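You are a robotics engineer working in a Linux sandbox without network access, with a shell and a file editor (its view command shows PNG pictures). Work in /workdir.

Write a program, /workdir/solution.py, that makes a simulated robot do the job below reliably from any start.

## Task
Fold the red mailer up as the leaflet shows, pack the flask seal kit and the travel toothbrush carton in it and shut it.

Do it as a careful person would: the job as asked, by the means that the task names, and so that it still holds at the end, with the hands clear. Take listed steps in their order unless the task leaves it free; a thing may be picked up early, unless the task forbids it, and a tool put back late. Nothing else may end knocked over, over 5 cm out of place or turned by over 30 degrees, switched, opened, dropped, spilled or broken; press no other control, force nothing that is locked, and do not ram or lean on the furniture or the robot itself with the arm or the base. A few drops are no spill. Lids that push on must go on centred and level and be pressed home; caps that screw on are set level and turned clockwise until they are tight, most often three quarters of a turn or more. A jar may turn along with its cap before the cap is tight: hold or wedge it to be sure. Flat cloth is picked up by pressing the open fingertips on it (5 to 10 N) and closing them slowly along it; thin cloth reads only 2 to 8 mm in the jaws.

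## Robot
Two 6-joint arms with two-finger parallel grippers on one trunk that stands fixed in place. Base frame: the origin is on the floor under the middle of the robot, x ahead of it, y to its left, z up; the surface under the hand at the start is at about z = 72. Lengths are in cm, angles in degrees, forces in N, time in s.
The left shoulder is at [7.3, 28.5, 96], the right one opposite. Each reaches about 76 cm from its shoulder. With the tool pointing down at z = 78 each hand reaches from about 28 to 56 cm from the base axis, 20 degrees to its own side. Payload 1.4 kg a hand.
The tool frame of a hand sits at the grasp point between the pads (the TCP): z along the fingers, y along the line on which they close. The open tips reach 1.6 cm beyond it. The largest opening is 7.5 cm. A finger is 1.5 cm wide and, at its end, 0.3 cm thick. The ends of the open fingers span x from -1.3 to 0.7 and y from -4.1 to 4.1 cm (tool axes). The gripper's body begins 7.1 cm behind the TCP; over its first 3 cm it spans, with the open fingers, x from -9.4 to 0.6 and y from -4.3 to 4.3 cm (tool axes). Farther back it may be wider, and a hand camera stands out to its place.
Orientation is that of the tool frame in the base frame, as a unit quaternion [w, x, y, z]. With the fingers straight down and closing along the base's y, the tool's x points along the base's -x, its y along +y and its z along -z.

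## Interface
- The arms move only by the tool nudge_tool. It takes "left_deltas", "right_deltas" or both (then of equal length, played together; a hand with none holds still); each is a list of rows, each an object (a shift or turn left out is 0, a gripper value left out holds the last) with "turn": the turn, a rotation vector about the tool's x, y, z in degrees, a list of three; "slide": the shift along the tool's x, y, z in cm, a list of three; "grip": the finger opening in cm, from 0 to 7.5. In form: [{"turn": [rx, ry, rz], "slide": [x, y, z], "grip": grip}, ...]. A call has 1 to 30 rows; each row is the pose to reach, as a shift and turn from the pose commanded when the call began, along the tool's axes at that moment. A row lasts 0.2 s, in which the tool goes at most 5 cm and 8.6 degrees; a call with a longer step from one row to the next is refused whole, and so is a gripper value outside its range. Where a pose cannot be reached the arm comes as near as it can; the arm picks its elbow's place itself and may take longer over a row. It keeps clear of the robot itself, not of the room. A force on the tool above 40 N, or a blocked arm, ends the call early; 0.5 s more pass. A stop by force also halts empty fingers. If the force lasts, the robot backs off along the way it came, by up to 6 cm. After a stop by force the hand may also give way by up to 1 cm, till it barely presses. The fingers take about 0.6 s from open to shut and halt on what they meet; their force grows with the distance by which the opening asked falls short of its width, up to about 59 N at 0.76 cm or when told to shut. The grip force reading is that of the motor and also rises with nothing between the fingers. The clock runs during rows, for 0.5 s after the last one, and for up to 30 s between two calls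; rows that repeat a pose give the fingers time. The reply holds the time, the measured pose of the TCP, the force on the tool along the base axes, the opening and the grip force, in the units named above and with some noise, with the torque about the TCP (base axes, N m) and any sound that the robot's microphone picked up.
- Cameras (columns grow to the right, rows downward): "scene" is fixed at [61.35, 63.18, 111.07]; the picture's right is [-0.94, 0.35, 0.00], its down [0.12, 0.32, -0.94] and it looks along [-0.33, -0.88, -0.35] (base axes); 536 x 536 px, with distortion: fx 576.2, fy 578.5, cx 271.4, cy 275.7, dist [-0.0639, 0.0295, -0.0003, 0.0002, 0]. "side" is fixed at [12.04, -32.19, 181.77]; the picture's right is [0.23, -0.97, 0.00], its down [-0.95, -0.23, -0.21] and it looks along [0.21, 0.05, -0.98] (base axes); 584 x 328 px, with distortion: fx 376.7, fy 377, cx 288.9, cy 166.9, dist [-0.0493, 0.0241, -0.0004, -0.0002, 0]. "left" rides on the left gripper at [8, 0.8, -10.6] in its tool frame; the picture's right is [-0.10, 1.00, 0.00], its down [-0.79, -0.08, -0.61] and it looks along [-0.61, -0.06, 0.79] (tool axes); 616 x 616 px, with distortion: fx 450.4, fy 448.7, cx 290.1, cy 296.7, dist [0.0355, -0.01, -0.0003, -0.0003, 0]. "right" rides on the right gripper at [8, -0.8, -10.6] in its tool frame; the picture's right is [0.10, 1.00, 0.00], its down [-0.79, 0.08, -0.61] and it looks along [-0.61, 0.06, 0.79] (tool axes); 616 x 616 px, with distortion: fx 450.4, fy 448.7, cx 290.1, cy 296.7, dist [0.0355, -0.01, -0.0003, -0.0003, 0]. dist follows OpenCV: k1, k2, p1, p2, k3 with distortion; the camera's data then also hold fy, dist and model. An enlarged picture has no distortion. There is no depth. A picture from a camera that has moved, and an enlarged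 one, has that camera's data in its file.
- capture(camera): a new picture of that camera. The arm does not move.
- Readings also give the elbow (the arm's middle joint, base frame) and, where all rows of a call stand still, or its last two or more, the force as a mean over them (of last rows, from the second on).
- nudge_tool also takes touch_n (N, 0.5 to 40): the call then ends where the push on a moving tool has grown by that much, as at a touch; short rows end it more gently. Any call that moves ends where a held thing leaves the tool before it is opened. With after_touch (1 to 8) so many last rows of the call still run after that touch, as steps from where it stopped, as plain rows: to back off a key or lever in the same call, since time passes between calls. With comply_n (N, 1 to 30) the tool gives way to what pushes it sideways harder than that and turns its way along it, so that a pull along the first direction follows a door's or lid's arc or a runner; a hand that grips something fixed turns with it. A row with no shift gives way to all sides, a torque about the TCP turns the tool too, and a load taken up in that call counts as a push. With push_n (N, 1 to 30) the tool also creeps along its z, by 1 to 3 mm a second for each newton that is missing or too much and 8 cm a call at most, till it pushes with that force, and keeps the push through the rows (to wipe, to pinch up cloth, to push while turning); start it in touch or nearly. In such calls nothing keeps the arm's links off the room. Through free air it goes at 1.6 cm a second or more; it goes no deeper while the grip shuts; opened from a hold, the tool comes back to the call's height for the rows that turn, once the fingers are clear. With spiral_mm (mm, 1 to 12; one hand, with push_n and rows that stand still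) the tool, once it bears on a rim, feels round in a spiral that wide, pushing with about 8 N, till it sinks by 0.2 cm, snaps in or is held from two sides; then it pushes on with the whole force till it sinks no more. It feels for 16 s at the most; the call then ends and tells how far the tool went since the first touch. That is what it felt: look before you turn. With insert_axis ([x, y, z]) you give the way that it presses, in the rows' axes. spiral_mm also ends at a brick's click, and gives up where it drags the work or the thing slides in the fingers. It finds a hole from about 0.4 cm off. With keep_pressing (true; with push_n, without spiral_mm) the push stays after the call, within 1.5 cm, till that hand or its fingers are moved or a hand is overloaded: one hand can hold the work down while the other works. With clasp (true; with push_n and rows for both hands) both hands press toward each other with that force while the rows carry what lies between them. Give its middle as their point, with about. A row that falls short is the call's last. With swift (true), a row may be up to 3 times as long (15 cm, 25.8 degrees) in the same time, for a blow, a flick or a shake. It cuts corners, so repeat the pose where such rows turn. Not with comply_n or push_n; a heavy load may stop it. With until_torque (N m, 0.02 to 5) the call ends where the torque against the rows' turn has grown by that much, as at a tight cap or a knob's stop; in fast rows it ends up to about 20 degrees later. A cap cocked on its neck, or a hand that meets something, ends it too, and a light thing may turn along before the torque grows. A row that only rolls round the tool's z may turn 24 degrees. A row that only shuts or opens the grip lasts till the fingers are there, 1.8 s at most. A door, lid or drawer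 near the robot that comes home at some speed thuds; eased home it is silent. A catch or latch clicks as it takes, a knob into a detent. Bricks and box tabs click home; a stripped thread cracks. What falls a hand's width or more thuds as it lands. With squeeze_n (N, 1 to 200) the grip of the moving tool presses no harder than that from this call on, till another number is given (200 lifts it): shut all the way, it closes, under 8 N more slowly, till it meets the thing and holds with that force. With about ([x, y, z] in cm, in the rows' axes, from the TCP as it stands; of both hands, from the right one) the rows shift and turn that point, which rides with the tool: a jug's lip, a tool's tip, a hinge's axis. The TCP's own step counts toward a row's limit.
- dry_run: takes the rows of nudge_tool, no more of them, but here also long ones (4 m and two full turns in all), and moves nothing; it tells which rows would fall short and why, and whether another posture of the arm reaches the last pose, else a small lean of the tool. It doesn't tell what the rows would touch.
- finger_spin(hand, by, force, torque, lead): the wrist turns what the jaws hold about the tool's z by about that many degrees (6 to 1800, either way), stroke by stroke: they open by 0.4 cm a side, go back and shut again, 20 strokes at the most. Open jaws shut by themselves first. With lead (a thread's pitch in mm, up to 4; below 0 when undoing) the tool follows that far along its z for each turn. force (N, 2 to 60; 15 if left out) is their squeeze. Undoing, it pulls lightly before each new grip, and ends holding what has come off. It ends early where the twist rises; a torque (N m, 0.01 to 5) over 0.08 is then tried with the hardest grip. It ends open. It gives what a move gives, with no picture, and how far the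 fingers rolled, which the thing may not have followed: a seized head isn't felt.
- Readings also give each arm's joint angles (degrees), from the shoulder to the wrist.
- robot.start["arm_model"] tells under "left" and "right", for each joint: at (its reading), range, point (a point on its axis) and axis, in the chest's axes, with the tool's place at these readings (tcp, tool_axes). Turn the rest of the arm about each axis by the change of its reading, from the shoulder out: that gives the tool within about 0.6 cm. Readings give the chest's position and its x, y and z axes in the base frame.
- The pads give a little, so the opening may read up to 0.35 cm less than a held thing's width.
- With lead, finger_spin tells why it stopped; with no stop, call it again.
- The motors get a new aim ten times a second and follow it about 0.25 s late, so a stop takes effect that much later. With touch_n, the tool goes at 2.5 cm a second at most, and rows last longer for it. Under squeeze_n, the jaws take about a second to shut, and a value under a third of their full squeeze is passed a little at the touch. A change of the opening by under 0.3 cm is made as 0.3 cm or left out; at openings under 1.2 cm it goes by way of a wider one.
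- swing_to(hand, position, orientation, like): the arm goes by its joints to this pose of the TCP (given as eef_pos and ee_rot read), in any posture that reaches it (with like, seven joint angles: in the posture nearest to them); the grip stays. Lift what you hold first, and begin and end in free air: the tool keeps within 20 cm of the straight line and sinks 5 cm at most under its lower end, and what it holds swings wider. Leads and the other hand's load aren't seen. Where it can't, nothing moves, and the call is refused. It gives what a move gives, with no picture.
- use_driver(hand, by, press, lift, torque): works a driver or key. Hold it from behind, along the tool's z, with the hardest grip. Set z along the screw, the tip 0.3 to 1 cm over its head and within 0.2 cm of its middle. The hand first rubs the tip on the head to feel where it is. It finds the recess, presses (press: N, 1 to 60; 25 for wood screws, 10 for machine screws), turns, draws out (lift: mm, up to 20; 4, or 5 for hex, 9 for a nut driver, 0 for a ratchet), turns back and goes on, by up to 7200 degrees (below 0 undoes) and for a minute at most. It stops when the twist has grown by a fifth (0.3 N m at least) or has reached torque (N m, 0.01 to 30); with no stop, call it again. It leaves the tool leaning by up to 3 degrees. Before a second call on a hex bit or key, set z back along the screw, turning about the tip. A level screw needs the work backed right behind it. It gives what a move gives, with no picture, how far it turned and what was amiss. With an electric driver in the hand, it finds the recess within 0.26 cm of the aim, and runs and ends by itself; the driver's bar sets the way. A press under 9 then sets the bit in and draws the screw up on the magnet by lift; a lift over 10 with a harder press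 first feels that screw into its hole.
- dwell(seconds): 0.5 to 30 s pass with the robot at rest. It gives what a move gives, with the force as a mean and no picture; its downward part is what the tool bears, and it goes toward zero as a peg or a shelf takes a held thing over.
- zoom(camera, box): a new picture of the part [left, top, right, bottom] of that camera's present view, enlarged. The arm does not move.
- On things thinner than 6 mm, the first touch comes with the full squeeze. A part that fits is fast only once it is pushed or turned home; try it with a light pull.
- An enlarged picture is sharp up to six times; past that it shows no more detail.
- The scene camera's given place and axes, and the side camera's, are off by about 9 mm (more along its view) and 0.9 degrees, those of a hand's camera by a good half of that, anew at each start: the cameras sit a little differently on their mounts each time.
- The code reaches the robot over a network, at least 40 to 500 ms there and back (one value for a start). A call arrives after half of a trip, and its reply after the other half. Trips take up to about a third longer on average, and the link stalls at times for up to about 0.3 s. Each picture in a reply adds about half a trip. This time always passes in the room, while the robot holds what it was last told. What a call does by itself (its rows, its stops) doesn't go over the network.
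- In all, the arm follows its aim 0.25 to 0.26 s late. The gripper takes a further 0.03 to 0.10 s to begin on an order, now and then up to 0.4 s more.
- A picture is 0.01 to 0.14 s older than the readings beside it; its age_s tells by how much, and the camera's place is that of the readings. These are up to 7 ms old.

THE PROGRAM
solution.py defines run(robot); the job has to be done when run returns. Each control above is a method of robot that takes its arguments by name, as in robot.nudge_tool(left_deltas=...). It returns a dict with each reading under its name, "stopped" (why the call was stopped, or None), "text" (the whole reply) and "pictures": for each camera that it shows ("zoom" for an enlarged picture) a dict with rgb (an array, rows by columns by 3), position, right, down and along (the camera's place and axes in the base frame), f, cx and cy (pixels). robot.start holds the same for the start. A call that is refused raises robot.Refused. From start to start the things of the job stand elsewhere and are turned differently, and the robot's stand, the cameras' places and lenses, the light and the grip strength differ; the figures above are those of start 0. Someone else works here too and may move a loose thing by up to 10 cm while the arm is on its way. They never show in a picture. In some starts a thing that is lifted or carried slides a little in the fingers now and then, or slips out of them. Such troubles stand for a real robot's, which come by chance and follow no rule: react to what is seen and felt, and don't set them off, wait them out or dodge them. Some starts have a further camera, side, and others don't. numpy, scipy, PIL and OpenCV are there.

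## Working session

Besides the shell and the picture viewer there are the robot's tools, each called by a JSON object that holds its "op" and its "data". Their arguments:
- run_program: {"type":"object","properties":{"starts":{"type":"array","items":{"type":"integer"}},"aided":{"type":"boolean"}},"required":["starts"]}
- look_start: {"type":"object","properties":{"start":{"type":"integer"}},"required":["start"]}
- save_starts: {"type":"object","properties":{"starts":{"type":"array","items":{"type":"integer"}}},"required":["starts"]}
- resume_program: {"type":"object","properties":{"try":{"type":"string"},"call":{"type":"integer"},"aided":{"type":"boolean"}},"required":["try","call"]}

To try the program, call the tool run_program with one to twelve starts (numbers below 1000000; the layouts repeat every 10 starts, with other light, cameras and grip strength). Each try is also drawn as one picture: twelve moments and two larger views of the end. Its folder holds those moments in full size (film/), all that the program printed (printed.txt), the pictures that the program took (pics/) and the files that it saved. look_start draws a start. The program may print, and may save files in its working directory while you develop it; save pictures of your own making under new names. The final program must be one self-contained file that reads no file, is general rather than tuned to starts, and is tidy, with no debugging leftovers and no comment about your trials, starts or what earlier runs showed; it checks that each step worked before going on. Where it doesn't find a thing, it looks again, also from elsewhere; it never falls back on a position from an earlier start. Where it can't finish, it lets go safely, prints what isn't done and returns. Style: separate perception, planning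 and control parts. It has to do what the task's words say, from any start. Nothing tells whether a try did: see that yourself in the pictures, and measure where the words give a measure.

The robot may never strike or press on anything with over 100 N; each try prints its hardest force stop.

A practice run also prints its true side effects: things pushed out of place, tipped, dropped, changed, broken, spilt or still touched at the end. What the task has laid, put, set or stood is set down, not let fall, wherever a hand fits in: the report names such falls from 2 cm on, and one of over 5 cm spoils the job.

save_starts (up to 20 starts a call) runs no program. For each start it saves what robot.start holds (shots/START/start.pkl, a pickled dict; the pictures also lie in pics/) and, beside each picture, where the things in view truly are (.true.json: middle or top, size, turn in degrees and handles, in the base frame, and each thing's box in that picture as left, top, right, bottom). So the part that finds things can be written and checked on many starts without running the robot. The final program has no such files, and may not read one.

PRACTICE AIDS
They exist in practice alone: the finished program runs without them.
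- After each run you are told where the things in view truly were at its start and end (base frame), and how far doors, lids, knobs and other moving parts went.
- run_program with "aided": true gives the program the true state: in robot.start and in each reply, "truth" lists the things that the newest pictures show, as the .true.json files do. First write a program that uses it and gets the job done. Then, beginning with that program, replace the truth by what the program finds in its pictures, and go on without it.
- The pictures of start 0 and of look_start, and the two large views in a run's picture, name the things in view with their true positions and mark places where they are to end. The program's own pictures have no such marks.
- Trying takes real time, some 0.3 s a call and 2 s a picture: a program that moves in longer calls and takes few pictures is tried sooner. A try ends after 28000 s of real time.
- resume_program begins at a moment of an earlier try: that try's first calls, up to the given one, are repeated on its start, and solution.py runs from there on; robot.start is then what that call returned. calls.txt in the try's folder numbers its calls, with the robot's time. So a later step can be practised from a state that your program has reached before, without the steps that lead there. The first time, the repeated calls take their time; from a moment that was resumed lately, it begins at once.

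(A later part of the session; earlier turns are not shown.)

{"op": "run_program", "data": {"starts": [50,51,52,53,54,55,56,57,58,59], "aided": true}}

```text
start 50: the program ran to its end; ended at 1684 s after 608 calls; force stops 0; side effects: none; picture: runs/102_start50/film.png
truly, at the start (base frame, cm): red mailer middle [34.9, -13.3, 72.1], turned -64.0 degrees; flask seal kit middle [46.3, 14.6, 72.9], turned 47.0 degrees; red mailer inside top [35.3, -13.2, 72.3], turned -64.0 degrees; travel toothbrush carton middle [29.6, -39.0, 72.9], turned 44.0 degrees; red mailer left inner wall middle [26.1, 4.5, 72.1], turned to -0.0 degrees (shut 90.0, open 0.0); red mailer left wall top middle [27.6, 1.4, 72.1], turned to -0.0 degrees (shut 90.0, open 0.0); red mailer left outer wall middle [29.2, -1.7, 72.1], turned to -0.0 degrees (shut 90.0, open 0.0); red mailer left back ear middle [37.0, 0.8, 72.1], turned to 0.0 degrees (shut 90.0, open 0.0); red mailer left front ear middle [22.4, -6.4, 72.1], turned to -0.0 degrees (shut 90.0, open 0.0); red mailer left lid wing middle [44.8, 3.8, 72.1], turned to 0.0 degrees (shut 90.0, open 0.0); red mailer right front ear middle [32.8, -27.5, 72.1], turned to -0.0 degrees (shut 90.0, open 0.0); red mailer back wall middle [42.4, -9.7, 72.1], turned to -0.0 degrees (shut 90.0, open 0.0); red mailer front wall middle [27.5, -17.0, 72.1], turned to 0.0 degrees (shut 90.0, open 0.0); red mailer right outer wall middle [40.7, -25.0, 72.1], turned to -0.0 degrees (shut 90.0, open 0.0); red mailer right wall top middle [42.2, -28.1, 72.1], turned to -0.0 degrees (shut 90.0, open 0.0); red mailer right inner wall middle [43.7, -31.2, 72.1], turned to -0.0 degrees (shut 90.0, open 0.0)
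truly, at the end (base frame, cm): red mailer middle [40.4, 0.1, 72.1], turned -59.0 degrees; red mailer inside top [40.7, 0.3, 72.3], turned -59.0 degrees; travel toothbrush carton middle [40.1, -0.5, 75.0], turned 121.0 degrees; red mailer left wall top middle [35.5, 8.3, 78.5], turned to 85.3 degrees (shut 90.0, open 0.0); red mailer left back ear middle [38.0, 9.7, 75.1], turned to 89.5 degrees (shut 90.0, open 0.0); red mailer left outer wall middle [35.3, 8.6, 75.3], turned to 89.6 degrees (shut 90.0, open 0.0); red mailer left inner wall middle [35.7, 8.0, 75.4], turned to 94.0 degrees (shut 90.0, open 0.0); red mailer left lid wing middle [36.0, 7.7, 75.9], turned to 89.1 degrees (shut 90.0, open 0.0); red mailer left front ear middle [33.0, 6.8, 75.2], turned to 89.4 degrees (shut 90.0, open 0.0); red mailer right front ear middle [42.7, -9.6, 75.2], turned to 89.4 degrees (shut 90.0, open 0.0); red mailer right wall top middle [45.2, -8.1, 78.4], turned to 94.7 degrees (shut 90.0, open 0.0); leaflet middle [66.0, -54.8, 85.3], turned -92.0 degrees; red mailer right outer wall middle [45.4, -8.4, 75.3], turned to 89.6 degrees (shut 90.0, open 0.0); red mailer right inner wall middle [45.0, -7.7, 75.3], turned to 84.6 degrees (shut 90.0, open 0.0); red mailer right lid wing middle [45.0, -7.3, 75.9], turned to 89.0 degrees (shut 90.0, open 0.0); red mailer right back ear middle [47.7, -6.6, 75.1], turned to 89.5 degrees (shut 90.0, open 0.0)
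truly, parts that move: red mailer left inner wall turns from 90 (shut) to 0 (open) degrees: -0 at the start, -0 to 110.1 on the way, 94 at the end; red mailer left wall top turns from 90 (shut) to 0 (open) degrees: -0 at the start, -0 to 97.1 on the way, 85.3 at the end; red mailer left outer wall turns from 90 (shut) to 0 (open) degrees: -0 at the start, -0 to 90.4 on the way, 89.6 at the end; red mailer left back ear turns from 90 (shut) to 0 (open) degrees: 0 at the start, -29.1 to 139.6 on the way, 89.5 at the end; red mailer left front ear turns from 90 (shut) to 0 (open) degrees: -0 at the start, -16.3 to 152.4 on the way, 89.4 at the end; red mailer left lid wing turns from 90 (shut) to 0 (open) degrees: 0 at the start, 0 to 145.7 on the way, 89.1 at the end; red mailer right front ear turns from 90 (shut) to 0 (open) degrees: -0 at the start, -16.3 to 143.1 on the way, 89.4 at the end; red mailer back wall turns from 90 (shut) to 0 (open) degrees: -0 at the start, -0 to 147.3 on the way, 91.2 at the end

start 51: the program ran to its end; ended at 1536 s after 573 calls; force stops 0; side effects: none; picture: runs/102_start51/film.png
truly, at the start (base frame, cm): red mailer middle [44.7, -8.7, 72.1], turned -168.0 degrees; flask seal kit middle [47.6, 17.2, 72.9], turned -114.0 degrees; red mailer inside top [44.8, -9.1, 72.3], turned -168.0 degrees; travel toothbrush carton middle [41.7, -53.1, 72.9], turned -21.0 degrees; red mailer right lid wing middle [37.4, -27.1, 72.1], turned to 0.0 degrees (shut 90.0, open 0.0); red mailer right back ear middle [34.9, -19.2, 72.1], turned to 0.0 degrees (shut 90.0, open 0.0); red mailer right wall top middle [28.6, -12.2, 72.1], turned to -0.0 degrees (shut 90.0, open 0.0); red mailer right inner wall middle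 [25.3, -12.9, 72.1], turned to -0.0 degrees (shut 90.0, open 0.0); red mailer right outer wall middle [32.0, -11.5, 72.1], turned to -0.0 degrees (shut 90.0, open 0.0); red mailer lid middle [48.2, -24.8, 72.1], turned to -0.0 degrees (shut 90.0, open 0.0); red mailer back wall middle [46.4, -16.9, 72.1], turned to -0.0 degrees (shut 90.0, open 0.0); red mailer tuck flap middle [49.8, -32.4, 72.1], turned to -0.0 degrees (shut 90.0, open 0.0); red mailer right front ear middle [31.5, -3.3, 72.1], turned to -0.0 degrees (shut 90.0, open 0.0); red mailer left lid wing middle [58.9, -22.5, 72.1], turned to 0.0 degrees (shut 90.0, open 0.0); red mailer front wall middle [42.9, -0.7, 72.1], turned to 0.0 degrees (shut 90.0, open 0.0); red mailer left back ear middle [57.9, -14.2, 72.1], turned to 0.0 degrees (shut 90.0, open 0.0)
truly, at the end (base frame, cm): red mailer middle [40.5, 0.4, 72.1], turned -59.0 degrees; travel toothbrush carton middle [39.9, 0.3, 75.0], turned 122.0 degrees; red mailer left wall top middle [35.5, 8.6, 78.5], turned to 85.1 degrees (shut 90.0, open 0.0); red mailer left back ear middle [38.0, 10.0, 75.1], turned to 89.5 degrees (shut 90.0, open 0.0); red mailer left outer wall middle [35.4, 8.9, 75.3], turned to 89.6 degrees (shut 90.0, open 0.0); red mailer left inner wall middle [35.7, 8.2, 75.4], turned to 94.2 degrees (shut 90.0, open 0.0); red mailer left lid wing middle [36.1, 8.0, 75.9], turned to 89.1 degrees (shut 90.0, open 0.0); red mailer left front ear middle [33.0, 7.0, 75.2], turned to 89.5 degrees (shut 90.0, open 0.0); red mailer right front ear middle [42.9, -9.2, 75.2], turned to 89.4 degrees (shut 90.0, open 0.0); red mailer right wall top middle [45.4, -7.7, 78.4], turned to 94.4 degrees (shut 90.0, open 0.0); red mailer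 right outer wall middle [45.6, -8.0, 75.3], turned to 89.6 degrees (shut 90.0, open 0.0); red mailer right inner wall middle [45.2, -7.4, 75.3], turned to 85.0 degrees (shut 90.0, open 0.0); red mailer right lid wing middle [45.1, -7.0, 75.9], turned to 89.0 degrees (shut 90.0, open 0.0); red mailer right back ear middle [47.8, -6.2, 75.1], turned to 89.5 degrees (shut 90.0, open 0.0); red mailer front wall middle [36.0, -2.3, 75.3], turned to 89.2 degrees (shut 90.0, open 0.0); red mailer tuck flap middle [36.3, -2.1, 75.2], turned to 88.1 degrees (shut 90.0, open 0.0)
truly, parts that move: red mailer right lid wing turns from 90 (shut) to 0 (open) degrees: 0 at the start, 0 to 143.3 on the way, 89 at the end; red mailer right back ear turns from 90 (shut) to 0 (open) degrees: 0 at the start, -27.9 to 149.9 on the way, 89.5 at the end; red mailer right wall top turns from 90 (shut) to 0 (open) degrees: -0 at the start, -0 to 98.2 on the way, 94.4 at the end; red mailer right inner wall turns from 90 (shut) to 0 (open) degrees: -0 at the start, -0 to 110.7 on the way, 85 at the end; red mailer right outer wall turns from 90 (shut) to 0 (open) degrees: -0 at the start, -0 to 90.4 on the way, 89.6 at the end; red mailer lid turns from 90 (shut) to 0 (open) degrees: -0 at the start, -24.2 to 91.5 on the way, 91.5 at the end; red mailer back wall turns from 90 (shut) to 0 (open) degrees: -0 at the start, -0 to 146.6 on the way, 91.2 at the end; red mailer tuck flap turns from 90 (shut) to 0 (open) degrees: -0 at the start, -0 to 126.2 on the way, 88.1 at the end

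start 52: the program ran to its end; ended at 1600 s after 589 calls; force stops 0; side effects: none; picture: runs/102_start52/film.png
truly, at the start (base frame, cm): red mailer middle [45.7, -7.1, 72.1], turned -82.0 degrees; flask seal kit middle [49.7, 29.4, 72.9], turned -55.0 degrees; red mailer inside top [46.1, -7.1, 72.3], turned -82.0 degrees; travel toothbrush carton middle [35.4, -37.1, 72.9], turned -119.0 degrees; red mailer left inner wall middle [43.1, 12.6, 72.1], turned to -0.0 degrees (shut 90.0, open 0.0); red mailer left wall top middle [43.6, 9.2, 72.1], turned to -0.0 degrees (shut 90.0, open 0.0); red mailer left front ear middle [36.1, 3.5, 72.1], turned to -0.0 degrees (shut 90.0, open 0.0); red mailer left outer wall middle [44.0, 5.8, 72.1], turned to -0.0 degrees (shut 90.0, open 0.0); red mailer left back ear middle [52.3, 5.6, 72.1], turned to 0.0 degrees (shut 90.0, open 0.0); red mailer front wall middle [37.5, -8.2, 72.1], turned to 0.0 degrees (shut 90.0, open 0.0); red mailer left lid wing middle [60.6, 5.9, 72.1], turned to 0.0 degrees (shut 90.0, open 0.0); red mailer back wall middle [54.0, -6.0, 72.1], turned to -0.0 degrees (shut 90.0, open 0.0); red mailer lid middle [62.0, -5.0, 72.1], turned to -0.0 degrees (shut 90.0, open 0.0); red mailer right front ear middle [39.2, -19.8, 72.1], turned to -0.0 degrees (shut 90.0, open 0.0); red mailer right outer wall middle [47.4, -20.0, 72.1], turned to -0.0 degrees (shut 90.0, open 0.0); red mailer right back ear middle [55.3, -17.7, 72.1], turned to 0.0 degrees (shut 90.0, open 0.0)
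truly, at the end (base frame, cm): red mailer middle [39.1, 0.7, 72.1], turned -58.0 degrees; red mailer inside top [39.4, 0.9, 72.3], turned -58.0 degrees; travel toothbrush carton middle [38.3, 0.5, 75.0], turned -59.0 degrees; red mailer left wall top middle [34.1, 8.8, 78.5], turned to 85.5 degrees (shut 90.0, open 0.0); red mailer left back ear middle [36.5, 10.2, 75.1], turned to 89.5 degrees (shut 90.0, open 0.0); red mailer left outer wall middle [33.9, 9.1, 75.3], turned to 89.6 degrees (shut 90.0, open 0.0); red mailer left inner wall middle [34.3, 8.4, 75.4], turned to 93.8 degrees (shut 90.0, open 0.0); red mailer left lid wing middle [34.6, 8.2, 75.9], turned to 89.1 degrees (shut 90.0, open 0.0); red mailer left front ear middle [31.6, 7.2, 75.2], turned to 89.4 degrees (shut 90.0, open 0.0); red mailer right front ear middle [41.6, -9.0, 75.2], turned to 89.4 degrees (shut 90.0, open 0.0); red mailer right wall top middle [44.1, -7.4, 78.4], turned to 93.6 degrees (shut 90.0, open 0.0); red mailer right outer wall middle [44.2, -7.7, 75.3], turned to 89.6 degrees (shut 90.0, open 0.0); red mailer right inner wall middle [43.9, -7.1, 75.3], turned to 85.7 degrees (shut 90.0, open 0.0); red mailer right lid wing middle [43.8, -6.7, 75.9], turned to 89.0 degrees (shut 90.0, open 0.0); red mailer right back ear middle [46.5, -6.0, 75.1], turned to 89.5 degrees (shut 90.0, open 0.0); red mailer front wall middle [34.7, -2.1, 75.3], turned to 89.2 degrees (shut 90.0, open 0.0)
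truly, parts that move: red mailer left inner wall turns from 90 (shut) to 0 (open) degrees: -0 at the start, -0 to 110.7 on the way, 93.8 at the end; red mailer left wall top turns from 90 (shut) to 0 (open) degrees: -0 at the start, -0 to 98 on the way, 85.5 at the end; red mailer left front ear turns from 90 (shut) to 0 (open) degrees: -0 at the start, -26.1 to 155.6 on the way, 89.4 at the end; red mailer left outer wall turns from 90 (shut) to 0 (open) degrees: -0 at the start, -0 to 90.4 on the way, 89.6 at the end; red mailer left back ear turns from 90 (shut) to 0 (open) degrees: 0 at the start, -29.1 to 143.2 on the way, 89.5 at the end; red mailer front wall turns from 90 (shut) to 0 (open) degrees: 0 at the start, 0 to 147.4 on the way, 89.2 at the end; red mailer left lid wing turns from 90 (shut) to 0 (open) degrees: 0 at the start, 0 to 148.6 on the way, 89.1 at the end; red mailer back wall turns from 90 (shut) to 0 (open) degrees: -0 at the start, -0 to 147.3 on the way, 91.2 at the end

start 53: the program ran to its end; ended at 1740 s after 615 calls; force stops 0; side effects: none; picture: runs/102_start53/film.png
truly, at the start (base frame, cm): red mailer middle [45.6, -1.9, 72.1], turned -33.0 degrees; flask seal kit middle [36.4, 27.3, 72.9], turned 81.0 degrees; red mailer inside top [45.8, -1.6, 72.3], turned -33.0 degrees; travel toothbrush carton middle [45.0, -31.4, 72.9], turned 48.0 degrees; red mailer left lid wing middle [45.3, 17.8, 72.1], turned to 0.0 degrees (shut 90.0, open 0.0); red mailer left back ear middle [40.2, 11.3, 72.1], turned to 0.0 degrees (shut 90.0, open 0.0); red mailer left inner wall middle [28.9, 8.8, 72.1], turned to -0.0 degrees (shut 90.0, open 0.0)
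truly, at the end (base frame, cm): red mailer middle [40.8, -0.2, 72.1], turned -59.0 degrees; flask seal kit middle [40.8, -0.3, 73.2], turned -149.0 degrees; red mailer inside top [41.2, 0.0, 72.3], turned -59.0 degrees; travel toothbrush carton middle [40.1, -0.4, 75.0], turned 121.0 degrees; red mailer left wall top middle [35.9, 8.0, 78.5], turned to 85.4 degrees (shut 90.0, open 0.0); red mailer left back ear middle [38.4, 9.4, 75.1], turned to 89.5 degrees (shut 90.0, open 0.0); red mailer left outer wall middle [35.8, 8.3, 75.3], turned to 89.6 degrees (shut 90.0, open 0.0); red mailer left inner wall middle [36.1, 7.6, 75.4], turned to 93.9 degrees (shut 90.0, open 0.0); red mailer left lid wing middle [36.5, 7.3, 75.9], turned to 89.9 degrees (shut 90.0, open 0.0); red mailer right front ear middle [43.2, -9.9, 75.2], turned to 89.4 degrees (shut 90.0, open 0.0); red mailer left front ear middle [33.4, 6.5, 75.2], turned to 89.4 degrees (shut 90.0, open 0.0); red mailer right wall top middle [45.7, -8.4, 78.4], turned to 93.4 degrees (shut 90.0, open 0.0); red mailer right outer wall middle [45.9, -8.7, 75.3], turned to 89.6 degrees (shut 90.0, open 0.0); red mailer right inner wall middle [45.5, -8.1, 75.3], turned to 85.9 degrees (shut 90.0, open 0.0); red mailer right lid wing middle [45.4, -7.6, 75.9], turned to 89.0 degrees (shut 90.0, open 0.0); red mailer right back ear middle [48.1, -6.9, 75.1], turned to 89.5 degrees (shut 90.0, open 0.0)
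truly, parts that move: red mailer left lid wing turns from 90 (shut) to 0 (open) degrees: 0 at the start, 0 to 151.5 on the way, 89.9 at the end; red mailer left back ear turns from 90 (shut) to 0 (open) degrees: 0 at the start, -27.9 to 139 on the way, 89.5 at the end; red mailer left inner wall turns from 90 (shut) to 0 (open) degrees: -0 at the start, -0 to 110.5 on the way, 93.9 at the end; red mailer right front ear turns from 90 (shut) to 0 (open) degrees: -0 at the start, -14.1 to 143.2 on the way, 89.4 at the end; red mailer front wall turns from 90 (shut) to 0 (open) degrees: 0 at the start, 0 to 143.1 on the way, 89.2 at the end; red mailer left front ear turns from 90 (shut) to 0 (open) degrees: -0 at the start, -14.1 to 158.5 on the way, 89.4 at the end; red mailer right outer wall turns from 90 (shut) to 0 (open) degrees: -0 at the start, -0 to 90.4 on the way, 89.6 at the end; red mailer right wall top turns from 90 (shut) to 0 (open) degrees: -0 at the start, -0.3 to 95.1 on the way, 93.4 at the end

start 54: the program ran to its end; ended at 689 s after 248 calls; force stops 0; side effects: none; picture: runs/102_start54/film.png
truly, at the start (base frame, cm): red mailer middle [45.6, 6.1, 72.1], turned -102.0 degrees; flask seal kit middle [56.2, 40.2, 72.9], turned -168.0 degrees; red mailer inside top [46.0, 6.0, 72.3], turned -102.0 degrees; travel toothbrush carton middle [52.6, -21.5, 72.9], turned -156.0 degrees; red mailer right front ear middle [35.1, -3.6, 72.1], turned to -0.0 degrees (shut 90.0, open 0.0); red mailer right outer wall middle [42.8, -6.6, 72.1], turned to -0.0 degrees (shut 90.0, open 0.0); red mailer right wall top middle [42.0, -10.0, 72.1], turned to -0.0 degrees (shut 90.0, open 0.0); red mailer front wall middle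 [37.5, 7.9, 72.1], turned to 0.0 degrees (shut 90.0, open 0.0); red mailer right inner wall middle [41.3, -13.3, 72.1], turned to -0.0 degrees (shut 90.0, open 0.0); red mailer right back ear middle [51.0, -7.1, 72.1], turned to 0.0 degrees (shut 90.0, open 0.0); red mailer left front ear middle [40.2, 19.4, 72.1], turned to -0.0 degrees (shut 90.0, open 0.0); red mailer back wall middle [53.7, 4.3, 72.1], turned to -0.0 degrees (shut 90.0, open 0.0); red mailer left outer wall middle [48.4, 18.8, 72.1], turned to -0.0 degrees (shut 90.0, open 0.0); red mailer right lid wing middle [59.3, -8.2, 72.1], turned to 0.0 degrees (shut 90.0, open 0.0); red mailer left wall top middle [49.1, 22.2, 72.1], turned to -0.0 degrees (shut 90.0, open 0.0); red mailer lid middle [61.6, 2.6, 72.1], turned to -0.0 degrees (shut 90.0, open 0.0)
truly, at the end (base frame, cm): red mailer middle [42.0, 8.8, 72.2], turned 176.0 degrees; flask seal kit middle [41.2, 42.3, 72.9], turned 180.0 degrees; red mailer inside top [41.9, 8.4, 72.4], turned 176.0 degrees; travel toothbrush carton middle [41.5, -41.1, 72.9], turned -178.0 degrees; red mailer tuck flap middle [41.6, 2.0, 91.2], turned to 1.2 degrees (shut 90.0, open 0.0); red mailer lid middle [41.6, 2.7, 83.4], turned to -0.5 degrees (shut 90.0, open 0.0); red mailer right lid wing middle [30.6, 3.5, 83.5], turned to 0.6 degrees (shut 90.0, open 0.0); red mailer left lid wing middle [52.6, 1.9, 83.4], turned to 0.0 degrees (shut 90.0, open 0.0); red mailer front wall middle [42.5, 16.9, 73.2], turned to 17.7 degrees (shut 90.0, open 0.0); red mailer back wall middle [41.6, 3.4, 75.3], turned to 85.4 degrees (shut 90.0, open 0.0); red mailer right front ear middle [30.8, 17.6, 73.2], turned to 0.0 degrees (shut 90.0, open 0.0); red mailer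 right back ear middle [29.9, 3.8, 75.2], turned to -12.0 degrees (shut 90.0, open 0.0); red mailer right outer wall middle [29.0, 9.7, 72.0], turned to -5.5 degrees (shut 90.0, open 0.0); red mailer left back ear middle [53.2, 2.2, 75.1], turned to -12.0 degrees (shut 90.0, open 0.0); red mailer left front ear middle [54.2, 16.0, 73.1], turned to -0.0 degrees (shut 90.0, open 0.0); red mailer right wall top middle [25.5, 10.0, 71.6], turned to -0.0 degrees (shut 90.0, open 0.0)
truly, parts that move: red mailer right front ear turns from 90 (shut) to 0 (open) degrees: -0 at the start, -0 to -0 on the way, 0 at the end; red mailer right outer wall turns from 90 (shut) to 0 (open) degrees: -0 at the start, -17 to 1.3 on the way, -5.5 at the end; red mailer right wall top turns from 90 (shut) to 0 (open) degrees: -0 at the start, -0 to -0 on the way, -0 at the end; red mailer front wall turns from 90 (shut) to 0 (open) degrees: 0 at the start, 0 to 52.1 on the way, 17.7 at the end; red mailer right inner wall turns from 90 (shut) to 0 (open) degrees: -0 at the start, -0 to -0 on the way, -0 at the end; red mailer right back ear turns from 90 (shut) to 0 (open) degrees: 0 at the start, -25.6 to 0.1 on the way, -12 at the end; red mailer left front ear turns from 90 (shut) to 0 (open) degrees: -0 at the start, -0 to -0 on the way, -0 at the end; red mailer back wall turns from 90 (shut) to 0 (open) degrees: -0 at the start, -0 to 145.6 on the way, 85.4 at the end

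start 55: the program ran to its end; ended at 1806 s after 644 calls; force stops 0; side effects: none; picture: runs/102_start55/film.png
truly, at the start (base frame, cm): red mailer middle [37.6, -3.2, 72.1], turned -121.0 degrees; flask seal kit middle [39.0, 17.9, 72.9], turned 44.0 degrees; red mailer inside top [37.9, -3.4, 72.3], turned -121.0 degrees; travel toothbrush carton middle [36.4, -32.4, 72.9], turned -157.0 degrees; red mailer left front ear middle [36.5, 11.1, 72.1], turned to -0.0 degrees (shut 90.0, open 0.0); red mailer front wall middle [30.4, 1.0, 72.1], turned to 0.0 degrees (shut 90.0, open 0.0); red mailer right back ear middle [38.6, -17.5, 72.1], turned to 0.0 degrees (shut 90.0, open 0.0); red mailer right lid wing middle [46.1, -21.0, 72.1], turned to 0.0 degrees (shut 90.0, open 0.0); red mailer right inner wall middle [27.5, -20.3, 72.1], turned to -0.0 degrees (shut 90.0, open 0.0); red mailer left outer wall middle [44.2, 8.0, 72.1], turned to -0.0 degrees (shut 90.0, open 0.0); red mailer right wall top middle [29.2, -17.4, 72.1], turned to -0.0 degrees (shut 90.0, open 0.0); red mailer right outer wall middle [31.0, -14.4, 72.1], turned to -0.0 degrees (shut 90.0, open 0.0); red mailer left wall top middle [45.9, 11.0, 72.1], turned to -0.0 degrees (shut 90.0, open 0.0); red mailer left inner wall middle [47.7, 13.9, 72.1], turned to -0.0 degrees (shut 90.0, open 0.0); red mailer right front ear middle [24.6, -9.2, 72.1], turned to -0.0 degrees (shut 90.0, open 0.0); red mailer left back ear middle [50.6, 2.8, 72.1], turned to 0.0 degrees (shut 90.0, open 0.0)
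truly, at the end (base frame, cm): red mailer middle [41.0, 1.0, 72.1], turned -59.0 degrees; red mailer inside top [41.3, 1.2, 72.3], turned -59.0 degrees; travel toothbrush carton middle [40.5, 0.4, 75.0], turned -59.0 degrees; red mailer left wall top middle [36.0, 9.1, 78.5], turned to 85.1 degrees (shut 90.0, open 0.0); red mailer left back ear middle [38.4, 10.6, 75.1], turned to 89.5 degrees (shut 90.0, open 0.0); red mailer left outer wall middle [35.8, 9.4, 75.3], turned to 89.6 degrees (shut 90.0, open 0.0); red mailer left inner wall middle [36.2, 8.8, 75.4], turned to 94.2 degrees (shut 90.0, open 0.0); red mailer left lid wing middle [36.5, 8.6, 75.9], turned to 89.1 degrees (shut 90.0, open 0.0); red mailer right front ear middle [43.4, -8.6, 75.2], turned to 89.4 degrees (shut 90.0, open 0.0); red mailer right wall top middle [45.9, -7.1, 78.4], turned to 93.6 degrees (shut 90.0, open 0.0); red mailer right outer wall middle [46.1, -7.4, 75.3], turned to 89.6 degrees (shut 90.0, open 0.0); red mailer right inner wall middle [45.7, -6.8, 75.3], turned to 85.8 degrees (shut 90.0, open 0.0); red mailer front wall middle [36.5, -1.7, 75.3], turned to 89.2 degrees (shut 90.0, open 0.0); red mailer tuck flap middle [36.8, -1.5, 75.2], turned to 88.1 degrees (shut 90.0, open 0.0); red mailer back wall middle [45.3, 3.7, 75.3], turned to 91.2 degrees (shut 90.0, open 0.0); red mailer lid middle [41.0, 1.0, 78.2], turned to 91.4 degrees (shut 90.0, open 0.0)
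truly, parts that move: red mailer left front ear turns from 90 (shut) to 0 (open) degrees: -0 at the start, -15 to 154.3 on the way, 89.4 at the end; red mailer front wall turns from 90 (shut) to 0 (open) degrees: 0 at the start, 0 to 143.6 on the way, 89.2 at the end; red mailer right back ear turns from 90 (shut) to 0 (open) degrees: 0 at the start, -27.1 to 145.3 on the way, 89.5 at the end; red mailer right lid wing turns from 90 (shut) to 0 (open) degrees: 0 at the start, 0 to 145.2 on the way, 89 at the end; red mailer right inner wall turns from 90 (shut) to 0 (open) degrees: -0 at the start, -0 to 110.7 on the way, 85.8 at the end; red mailer left outer wall turns from 90 (shut) to 0 (open) degrees: -0 at the start, -0 to 90.4 on the way, 89.6 at the end; red mailer right wall top turns from 90 (shut) to 0 (open) degrees: -0 at the start, -0 to 98.1 on the way, 93.6 at the end; red mailer right outer wall turns from 90 (shut) to 0 (open) degrees: -0 at the start, -0 to 90.4 on the way, 89.6 at the end

start 56: the program ran to its end; ended at 1682 s after 624 calls; force stops 0; side effects: none; picture: runs/102_start56/film.png
truly, at the start (base frame, cm): red mailer middle [44.7, -3.1, 72.1], turned 180.0 degrees; flask seal kit middle [55.3, 23.2, 72.9], turned 89.0 degrees; red mailer inside top [44.7, -3.5, 72.3], turned 180.0 degrees; travel toothbrush carton middle [39.6, -40.7, 72.9], turned 108.0 degrees; red mailer right front ear middle [33.0, 5.1, 72.1], turned to -0.0 degrees (shut 90.0, open 0.0); red mailer right outer wall middle [31.7, -3.1, 72.1], turned to -0.0 degrees (shut 90.0, open 0.0); red mailer front wall middle [44.7, 5.2, 72.1], turned to 0.0 degrees (shut 90.0, open 0.0); red mailer right wall top middle [28.2,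 -3.1, 72.1], turned to -0.0 degrees (shut 90.0, open 0.0); red mailer right inner wall middle [24.8, -3.1, 72.1], turned to -0.0 degrees (shut 90.0, open 0.0); red mailer right back ear middle [33.0, -11.2, 72.1], turned to 0.0 degrees (shut 90.0, open 0.0); red mailer back wall middle [44.7, -11.4, 72.1], turned to -0.0 degrees (shut 90.0, open 0.0); red mailer left front ear middle [56.5, 5.0, 72.1], turned to -0.0 degrees (shut 90.0, open 0.0); red mailer left outer wall middle [57.7, -3.1, 72.1], turned to -0.0 degrees (shut 90.0, open 0.0); red mailer right lid wing middle [33.7, -19.5, 72.1], turned to 0.0 degrees (shut 90.0, open 0.0); red mailer left wall top middle [61.2, -3.1, 72.1], turned to -0.0 degrees (shut 90.0, open 0.0); red mailer lid middle [44.7, -19.5, 72.1], turned to -0.0 degrees (shut 90.0, open 0.0)
truly, at the end (base frame, cm): red mailer middle [40.6, 0.5, 72.1], turned -59.0 degrees; red mailer inside top [40.9, 0.7, 72.3], turned -59.0 degrees; travel toothbrush carton middle [40.0, 0.2, 75.0], turned -59.0 degrees; red mailer left wall top middle [35.7, 8.7, 78.5], turned to 85.1 degrees (shut 90.0, open 0.0); red mailer left back ear middle [38.1, 10.1, 75.1], turned to 89.5 degrees (shut 90.0, open 0.0); red mailer left outer wall middle [35.5, 9.0, 75.3], turned to 89.6 degrees (shut 90.0, open 0.0); red mailer left inner wall middle [35.9, 8.4, 75.4], turned to 94.2 degrees (shut 90.0, open 0.0); red mailer left lid wing middle [36.2, 8.1, 75.9], turned to 89.5 degrees (shut 90.0, open 0.0); red mailer left front ear middle [33.2, 7.2, 75.2], turned to 89.4 degrees (shut 90.0, open 0.0); red mailer right front ear middle [43.0, -9.1, 75.2], turned to 89.4 degrees (shut 90.0, open 0.0); red mailer right wall top middle [45.5, -7.6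, 78.4], turned to 94.3 degrees (shut 90.0, open 0.0); red mailer right outer wall middle [45.7, -7.9, 75.3], turned to 89.6 degrees (shut 90.0, open 0.0); red mailer right inner wall middle [45.3, -7.3, 75.3], turned to 85.0 degrees (shut 90.0, open 0.0); red mailer right lid wing middle [45.2, -6.9, 75.9], turned to 89.0 degrees (shut 90.0, open 0.0); red mailer right back ear middle [47.9, -6.1, 75.1], turned to 89.5 degrees (shut 90.0, open 0.0); leaflet middle [72.7, -43.6, 85.3], turned -93.0 degrees
truly, parts that move: red mailer right front ear turns from 90 (shut) to 0 (open) degrees: -0 at the start, -17.8 to 142.9 on the way, 89.4 at the end; red mailer right outer wall turns from 90 (shut) to 0 (open) degrees: -0 at the start, -0 to 90.4 on the way, 89.6 at the end; red mailer front wall turns from 90 (shut) to 0 (open) degrees: 0 at the start, 0 to 144.4 on the way, 89.2 at the end; red mailer right wall top turns from 90 (shut) to 0 (open) degrees: -0 at the start, -0 to 97.8 on the way, 94.3 at the end; red mailer right inner wall turns from 90 (shut) to 0 (open) degrees: -0 at the start, -0 to 110.5 on the way, 85 at the end; red mailer right back ear turns from 90 (shut) to 0 (open) degrees: 0 at the start, -27.9 to 145.5 on the way, 89.5 at the end; red mailer back wall turns from 90 (shut) to 0 (open) degrees: -0 at the start, -0 to 146.6 on the way, 91.2 at the end; red mailer left front ear turns from 90 (shut) to 0 (open) degrees: -0 at the start, -17.8 to 152.2 on the way, 89.4 at the end

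start 57: the program ran to its end; ended at 1707 s after 629 calls; force stops 0; side effects: none; picture: runs/102_start57/film.png
truly, at the start (base frame, cm): red mailer middle [45.8, -12.2, 72.1], turned -125.0 degrees; flask seal kit middle [41.7, 11.8, 72.9], turned -44.0 degrees; red mailer inside top [46.2, -12.5, 72.3], turned -125.0 degrees; travel toothbrush carton middle [46.1, -41.4, 72.9], turned -32.0 degrees; red mailer right inner wall middle [34.4, -28.5, 72.1], turned to -0.0 degrees (shut 90.0, open 0.0); red mailer right wall top middle [36.4, -25.7, 72.1], turned to -0.0 degrees (shut 90.0, open 0.0); red mailer right outer wall middle [38.4, -22.9, 72.1], turned to -0.0 degrees (shut 90.0, open 0.0)
truly, at the end (base frame, cm): red mailer middle [39.2, 0.3, 72.1], turned -59.0 degrees; flask seal kit middle [39.4, 0.4, 73.2], turned 31.0 degrees; red mailer inside top [39.6, 0.5, 72.3], turned -59.0 degrees; travel toothbrush carton middle [39.1, -0.6, 75.0], turned 120.0 degrees; red mailer left wall top middle [34.3, 8.5, 78.5], turned to 85.4 degrees (shut 90.0, open 0.0); red mailer left back ear middle [36.8, 10.0, 75.1], turned to 89.5 degrees (shut 90.0, open 0.0); red mailer left outer wall middle [34.2, 8.8, 75.3], turned to 89.6 degrees (shut 90.0, open 0.0); red mailer left inner wall middle [34.5, 8.2, 75.4], turned to 93.9 degrees (shut 90.0, open 0.0); red mailer left lid wing middle [34.9, 7.9, 75.9], turned to 89.1 degrees (shut 90.0, open 0.0); red mailer left front ear middle [31.8, 7.0, 75.2], turned to 89.4 degrees (shut 90.0, open 0.0); red mailer right front ear middle [41.6, -9.3, 75.2], turned to 89.4 degrees (shut 90.0, open 0.0); red mailer right wall top middle [44.1, -7.8, 78.4], turned to 93.4 degrees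 (shut 90.0, open 0.0); red mailer right outer wall middle [44.3, -8.1, 75.3], turned to 89.6 degrees (shut 90.0, open 0.0); red mailer right inner wall middle [43.9, -7.5, 75.3], turned to 86.0 degrees (shut 90.0, open 0.0); red mailer right lid wing middle [43.8, -7.1, 75.9], turned to 89.0 degrees (shut 90.0, open 0.0); red mailer right back ear middle [46.5, -6.4, 75.1], turned to 89.5 degrees (shut 90.0, open 0.0)
truly, parts that move: red mailer right inner wall turns from 90 (shut) to 0 (open) degrees: -0 at the start, -0 to 110.6 on the way, 86 at the end; red mailer right wall top turns from 90 (shut) to 0 (open) degrees: -0 at the start, -0 to 96.3 on the way, 93.4 at the end; red mailer right outer wall turns from 90 (shut) to 0 (open) degrees: -0 at the start, -0 to 90.4 on the way, 89.6 at the end; red mailer right back ear turns from 90 (shut) to 0 (open) degrees: 0 at the start, -27.9 to 148.9 on the way, 89.5 at the end; red mailer right front ear turns from 90 (shut) to 0 (open) degrees: -0 at the start, -19.3 to 142.4 on the way, 89.4 at the end; red mailer right lid wing turns from 90 (shut) to 0 (open) degrees: 0 at the start, 0 to 146.4 on the way, 89 at the end; red mailer back wall turns from 90 (shut) to 0 (open) degrees: -0 at the start, -0 to 146.7 on the way, 91.2 at the end; red mailer lid turns from 90 (shut) to 0 (open) degrees: -0 at the start, -24 to 91.5 on the way, 91.5 at the end

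start 58: the program ran to its end; ended at 1704 s after 590 calls; force stops 0; side effects: none; picture: runs/102_start58/film.png
truly, at the start (base frame, cm): red mailer middle [35.9, 4.6, 72.1], turned -110.0 degrees; flask seal kit middle [39.0, 37.0, 72.9], turned 34.0 degrees; red mailer inside top [36.3, 4.4, 72.3], turned -110.0 degrees; travel toothbrush carton middle [41.1, -35.6, 72.9], turned 34.0 degrees; red mailer left front ear middle [32.3, 18.4, 72.1], turned to -0.0 degrees (shut 90.0, open 0.0); red mailer front wall middle [28.1, 7.4, 72.1], turned to 0.0 degrees (shut 90.0, open 0.0); red mailer left outer wall middle [40.4, 16.8, 72.1], turned to -0.0 degrees (shut 90.0, open 0.0); red mailer left wall top middle [41.6, 20.0, 72.1], turned to -0.0 degrees (shut 90.0, open 0.0); red mailer right front ear middle [24.2, -3.7, 72.1], turned to -0.0 degrees (shut 90.0, open 0.0); red mailer right wall top middle [30.3, -10.9, 72.1], turned to -0.0 degrees (shut 90.0, open 0.0); red mailer right outer wall middle [31.5, -7.7, 72.1], turned to -0.0 degrees (shut 90.0, open 0.0); red mailer left inner wall middle [42.7, 23.2, 72.1], turned to -0.0 degrees (shut 90.0, open 0.0); red mailer right inner wall middle [29.1, -14.1, 72.1], turned to -0.0 degrees (shut 90.0, open 0.0); red mailer left back ear middle [47.6, 12.8, 72.1], turned to 0.0 degrees (shut 90.0, open 0.0); red mailer back wall middle [43.7, 1.7, 72.1], turned to -0.0 degrees (shut 90.0, open 0.0); red mailer right back ear middle [39.6, -9.3, 72.1], turned to 0.0 degrees (shut 90.0, open 0.0)
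truly, at the end (base frame, cm): red mailer middle [40.1, 0.2, 72.1], turned -59.0 degrees; flask seal kit middle [40.1, 0.3, 73.2], turned 31.0 degrees; red mailer inside top [40.4, 0.4, 72.3], turned -59.0 degrees; travel toothbrush carton middle [39.7, -0.8, 75.0], turned 121.0 degrees; red mailer left wall top middle [35.1, 8.4, 78.5], turned to 85.6 degrees (shut 90.0, open 0.0); red mailer left back ear middle [37.6, 9.8, 75.1], turned to 89.5 degrees (shut 90.0, open 0.0); red mailer left outer wall middle [35.0, 8.7, 75.3], turned to 89.6 degrees (shut 90.0, open 0.0); red mailer left inner wall middle [35.3, 8.1, 75.4], turned to 93.7 degrees (shut 90.0, open 0.0); red mailer left lid wing middle [35.7, 7.8, 75.9], turned to 89.1 degrees (shut 90.0, open 0.0); red mailer right front ear middle [42.5, -9.4, 75.2], turned to 89.4 degrees (shut 90.0, open 0.0); red mailer right wall top middle [45.0, -7.9, 78.4], turned to 94.3 degrees (shut 90.0, open 0.0); red mailer right outer wall middle [45.2, -8.2, 75.3], turned to 89.6 degrees (shut 90.0, open 0.0); red mailer right inner wall middle [44.8, -7.6, 75.3], turned to 85.0 degrees (shut 90.0, open 0.0); red mailer right lid wing middle [44.7, -7.2, 75.9], turned to 89.0 degrees (shut 90.0, open 0.0); red mailer right back ear middle [47.4, -6.4, 75.1], turned to 89.5 degrees (shut 90.0, open 0.0); red mailer front wall middle [35.6, -2.5, 75.3], turned to 89.2 degrees (shut 90.0, open 0.0)
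truly, parts that move: red mailer left front ear turns from 90 (shut) to 0 (open) degrees: -0 at the start, -16.4 to 159 on the way, 89.4 at the end; red mailer front wall turns from 90 (shut) to 0 (open) degrees: 0 at the start, 0 to 143.9 on the way, 89.2 at the end; red mailer left outer wall turns from 90 (shut) to 0 (open) degrees: -0 at the start, -0 to 90.5 on the way, 89.6 at the end; red mailer left wall top turns from 90 (shut) to 0 (open) degrees: -0 at the start, -0 to 91.6 on the way, 85.6 at the end; red mailer right front ear turns from 90 (shut) to 0 (open) degrees: -0 at the start, -16.4 to 143.3 on the way, 89.4 at the end; red mailer right wall top turns from 90 (shut) to 0 (open) degrees: -0 at the start, -0 to 94.8 on the way, 94.3 at the end; red mailer right outer wall turns from 90 (shut) to 0 (open) degrees: -0 at the start, -0 to 90.4 on the way, 89.6 at the end; red mailer left inner wall turns from 90 (shut) to 0 (open) degrees: -0 at the start, -0 to 111 on the way, 93.7 at the end

start 59: the program ran to its end; ended at 1924 s after 677 calls; force stops 0; side effects: none; picture: runs/102_start59/film.png
truly, at the start (base frame, cm): red mailer middle [48.8, 11.6, 72.1], turned -146.0 degrees; flask seal kit middle [43.0, 41.6, 72.9], turned -86.0 degrees; red mailer inside top [49.1, 11.2, 72.3], turned -146.0 degrees; travel toothbrush carton middle [32.1, -31.7, 72.9], turned 136.0 degrees; red mailer right front ear middle [34.5, 11.6, 72.1], turned to -0.0 degrees (shut 90.0, open 0.0); red mailer front wall middle [44.2, 18.4, 72.1], turned to 0.0 degrees (shut 90.0, open 0.0); red mailer right outer wall middle [38.1, 4.2, 72.1], turned to -0.0 degrees (shut 90.0, open 0.0); red mailer right wall top middle [35.2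, 2.2, 72.1], turned to -0.0 degrees (shut 90.0, open 0.0); red mailer right inner wall middle [32.4, 0.3, 72.1], turned to -0.0 degrees (shut 90.0, open 0.0); red mailer left front ear middle [53.9, 24.9, 72.1], turned to -0.0 degrees (shut 90.0, open 0.0); leaflet middle [67.4, -35.8, 85.3], turned -107.0 degrees; red mailer right back ear middle [43.8, -1.8, 72.1], turned to 0.0 degrees (shut 90.0, open 0.0); red mailer back wall middle [53.5, 4.7, 72.1], turned to -0.0 degrees (shut 90.0, open 0.0); red mailer left outer wall middle [59.6, 18.9, 72.1], turned to -0.0 degrees (shut 90.0, open 0.0); red mailer left wall top middle [62.4, 20.9, 72.1], turned to -0.0 degrees (shut 90.0, open 0.0); red mailer left back ear middle [63.2, 11.5, 72.1], turned to 0.0 degrees (shut 90.0, open 0.0)
truly, at the end (base frame, cm): red mailer middle [41.3, 0.3, 72.1], turned -60.0 degrees; flask seal kit middle [41.4, 0.4, 73.2], turned -148.0 degrees; red mailer inside top [41.6, 0.5, 72.3], turned -60.0 degrees; travel toothbrush carton middle [40.8, 0.0, 75.0], turned -60.0 degrees; red mailer left wall top middle [36.4, 8.5, 78.5], turned to 85.6 degrees (shut 90.0, open 0.0); red mailer left back ear middle [38.9, 9.9, 75.1], turned to 89.5 degrees (shut 90.0, open 0.0); red mailer left outer wall middle [36.3, 8.8, 75.3], turned to 89.6 degrees (shut 90.0, open 0.0); red mailer left inner wall middle [36.6, 8.1, 75.4], turned to 93.7 degrees (shut 90.0, open 0.0); red mailer left lid wing middle [37.0, 7.9, 75.9], turned to 89.1 degrees (shut 90.0, open 0.0); leaflet middle [67.4, -35.8, 85.3], turned -107.0 degrees; red mailer right front ear middle [43.6, -9.4, 75.2], turned to 89.4 degrees (shut 90.0, open 0.0); red mailer left front ear middle [33.9, 7.0, 75.2], turned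 to 89.5 degrees (shut 90.0, open 0.0); red mailer right wall top middle [46.1, -7.9, 78.4], turned to 93.7 degrees (shut 90.0, open 0.0); red mailer right outer wall middle [46.3, -8.2, 75.3], turned to 89.6 degrees (shut 90.0, open 0.0); red mailer right inner wall middle [45.9, -7.6, 75.3], turned to 85.6 degrees (shut 90.0, open 0.0); red mailer right lid wing middle [45.8, -7.2, 75.9], turned to 89.0 degrees (shut 90.0, open 0.0)
truly, parts that move: red mailer right front ear turns from 90 (shut) to 0 (open) degrees: -0 at the start, -19.6 to 144.6 on the way, 89.4 at the end; red mailer front wall turns from 90 (shut) to 0 (open) degrees: 0 at the start, 0 to 145.1 on the way, 89.2 at the end; red mailer right outer wall turns from 90 (shut) to 0 (open) degrees: -0 at the start, -0 to 90.4 on the way, 89.6 at the end; red mailer right wall top turns from 90 (shut) to 0 (open) degrees: -0 at the start, -0 to 98.2 on the way, 93.7 at the end; red mailer right inner wall turns from 90 (shut) to 0 (open) degrees: -0 at the start, -0 to 111.1 on the way, 85.6 at the end; red mailer left front ear turns from 90 (shut) to 0 (open) degrees: -0 at the start, -19.6 to 161.3 on the way, 89.5 at the end; red mailer right back ear turns from 90 (shut) to 0 (open) degrees: 0 at the start, -26.7 to 148 on the way, 89.5 at the end; red mailer back wall turns from 90 (shut) to 0 (open) degrees: -0 at the start, -0 to 146 on the way, 91.2 at the end
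```

```bash
cd /workdir; dev/sm 102 170; echo; tail -30 runs/102_start54/log.txt | cut -c1-220; cat runs/102_start54/printed.txt
```

```text
--- start50: DONE call 608 t 1684.1
--- start51: DONE call 573 t 1536.0
--- start52: DONE call 589 t 1599.7
--- start53: DONE call 615 t 1739.5
TROUBLE the side panel has not come off the table logged:2433 _roll_side:2121
--- start54: FAILED raising the front and back walls the mailer does not look as it should run:2460 raise_walls:1977 until:2436 until:1836
#186 _raise_front box 42.1 7.9 175 err(0.5 0.6 -1) tilt6 BAD front=14/18 back=82/86 oR=0/-10 
#188 _raise_front box 42.8 8.0 175 err(-0.3 0.4 -0) tilt6 BAD back=80/86 oR=0/-10 
#190 _raise_front box 42.5 8.5 176 err(0.1 0.0 1) tilt6 BAD back=82/86 oR=0/-10 
TROUBLE the mailer does not look as it should logged:2433 _raise_front:1964 mailer:1627
#209 _raise_front box 42.1 8.0 175 err(0.5 0.5 -0) tilt6 BAD back=82/86 oR=0/-11 
#211 _raise_front box 42.8 8.0 175 err(-0.2 0.5 -1) tilt6 BAD back=80/86 oR=0/-11 
#213 _raise_front box 42.4 8.5 176 err(0.2 0.0 0) tilt6 BAD back=82/86 oR=0/-11 
TROUBLE the mailer does not look as it should logged:2433 _raise_front:1964 mailer:1627
--- start55: DONE call 644 t 1805.9
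TROUBLE the side wall has sprung open logged:2433 _roll_side:2128
--- start56: DONE call 624 t 1682.2
   NOT still there 90
TROUBLE the travel toothbrush carton has been moved logged:2433 _put_aside:1869 _carry:1855
--- start57: DONE call 629 t 1706.8
--- start58: DONE call 590 t 1703.9
#504  box 41.0 -0.3 -91 err(0.1 0.0 0) BAD lid=-14/-11 flap=67/65  g(0.1 0.0 1.2 -90) p(-0.3 -0.7 3.0 0)
--- start59: DONE call 677 t 1923.7
stopped stopped in row 10 (right hand): the arm was blocked (hand on something outside); the commanded pose is now the measured one
stopped stopped in row 8 (right hand): the arm was blocked (hand on something outside); the commanded pose is now the measured one
TROUBLE the move ended early: stopped in row 8 (right hand): the arm was blocked (hand on something outside); the commanded pose is now the measured one hold_down:1642 mo
stopped stopped in row 10 (right hand): the arm was blocked (hand on something outside); the commanded pose is now the measured one
stopped stopped in row 8 (right hand): the arm was blocked (hand on something outside); the commanded pose is now the measured one
TROUBLE the move ended early: stopped in row 8 (right hand): the arm was blocked (hand on something outside); the commanded pose is now the measured one hold_down:1642 mo
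TROUBLE the side panel has not come off the table logged:2433 _roll_side:2121

#99  box 46.2 5.7 -103 err(-0.1 -0.1 0)   
#101 purple [41.88, -41.96] err [0.46, -0.45] -1 [12.5, 3.2, 1.8]
== _drag [] 0 call 101 t 261.4
#115  box 42.4 8.6 -166 err(0.0 0.0 0)   
== _drag [] 1 call 115 t 306.3
#127  box 42.8 9.0 177 err(0.1 -0.1 0)   
== _loosen [] 0 call 127 t 343.9
#155  box 42.8 9.0 176 err(0.1 -0.0 0) tilt8  front=24/24 back=8/8 
== _raise_back [] 0 call 155 t 410.4
#162 _raise_back box 42.8 8.5 176 err(-0.0 0.1 -0)  back=9/8 
#177  box 42.7 8.6 176 err(0.1 -0.1 -0)  back=85/86 beR=-13/-12 beL=-12/-12 
== _raise_front [] 0 call 177 t 503.2
#186 _raise_front box 42.1 7.9 175 err(0.5 0.6 -1) tilt6 BAD front=14/18 back=82/86 oR=0/-10 
#188 _raise_front box 42.8 8.0 175 err(-0.3 0.4 -0) tilt6 BAD back=80/86 oR=0/-10 
#190 _raise_front box 42.5 8.5 176 err(0.1 0.0 1) tilt6 BAD back=82/86 oR=0/-10 
TROUBLE the mailer does not look as it should logged:2433 _raise_front:1964 mailer:1627
#200  box 42.7 8.6 176 err(0.1 -0.1 1)  front=18/18 feR=1/0 feL=0/0 
== _raise_front [] 1 call 200 t 563.0
#209 _raise_front box 42.1 8.0 175 err(0.5 0.5 -0) tilt6 BAD back=82/86 oR=0/-11 
#211 _raise_front box 42.8 8.0 175 err(-0.2 0.5 -1) tilt6 BAD back=80/86 oR=0/-11 
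#213 _raise_front box 42.4 8.5 176 err(0.2 0.0 0) tilt6 BAD back=82/86 oR=0/-11 
TROUBLE the mailer does not look as it should logged:2433 _raise_front:1964 mailer:1627
#223  box 42.6 8.5 176 err(0.0 -0.0 1)  front=18/18 feR=1/0 feL=0/-0 
== _raise_front [] 2 call 223 t 622.8
#232 _raise_front box 41.9 7.9 175 err(0.5 0.6 -1) tilt6 BAD back=81/85 oR=0/-15 
#234 _raise_front box 42.7 7.9 174 err(-0.3 0.5 -1) tilt6 BAD back=80/85 oR=0/-15 
#236 _raise_front box 42.2 8.4 176 err(0.3 0.1 0) tilt6 BAD oR=0/-16 
TROUBLE the mailer does not look as it should logged:2433 _raise_front:1964 mailer:1627
#246  box 42.6 8.5 176 err(0.1 -0.1 1)  front=18/18 feR=2/0 oR=-0/-6 feL=-0/-0 
FAILED raising the front and back walls the mailer does not look as it should run:2460 raise_walls:1977 until:2436 until:1836
```

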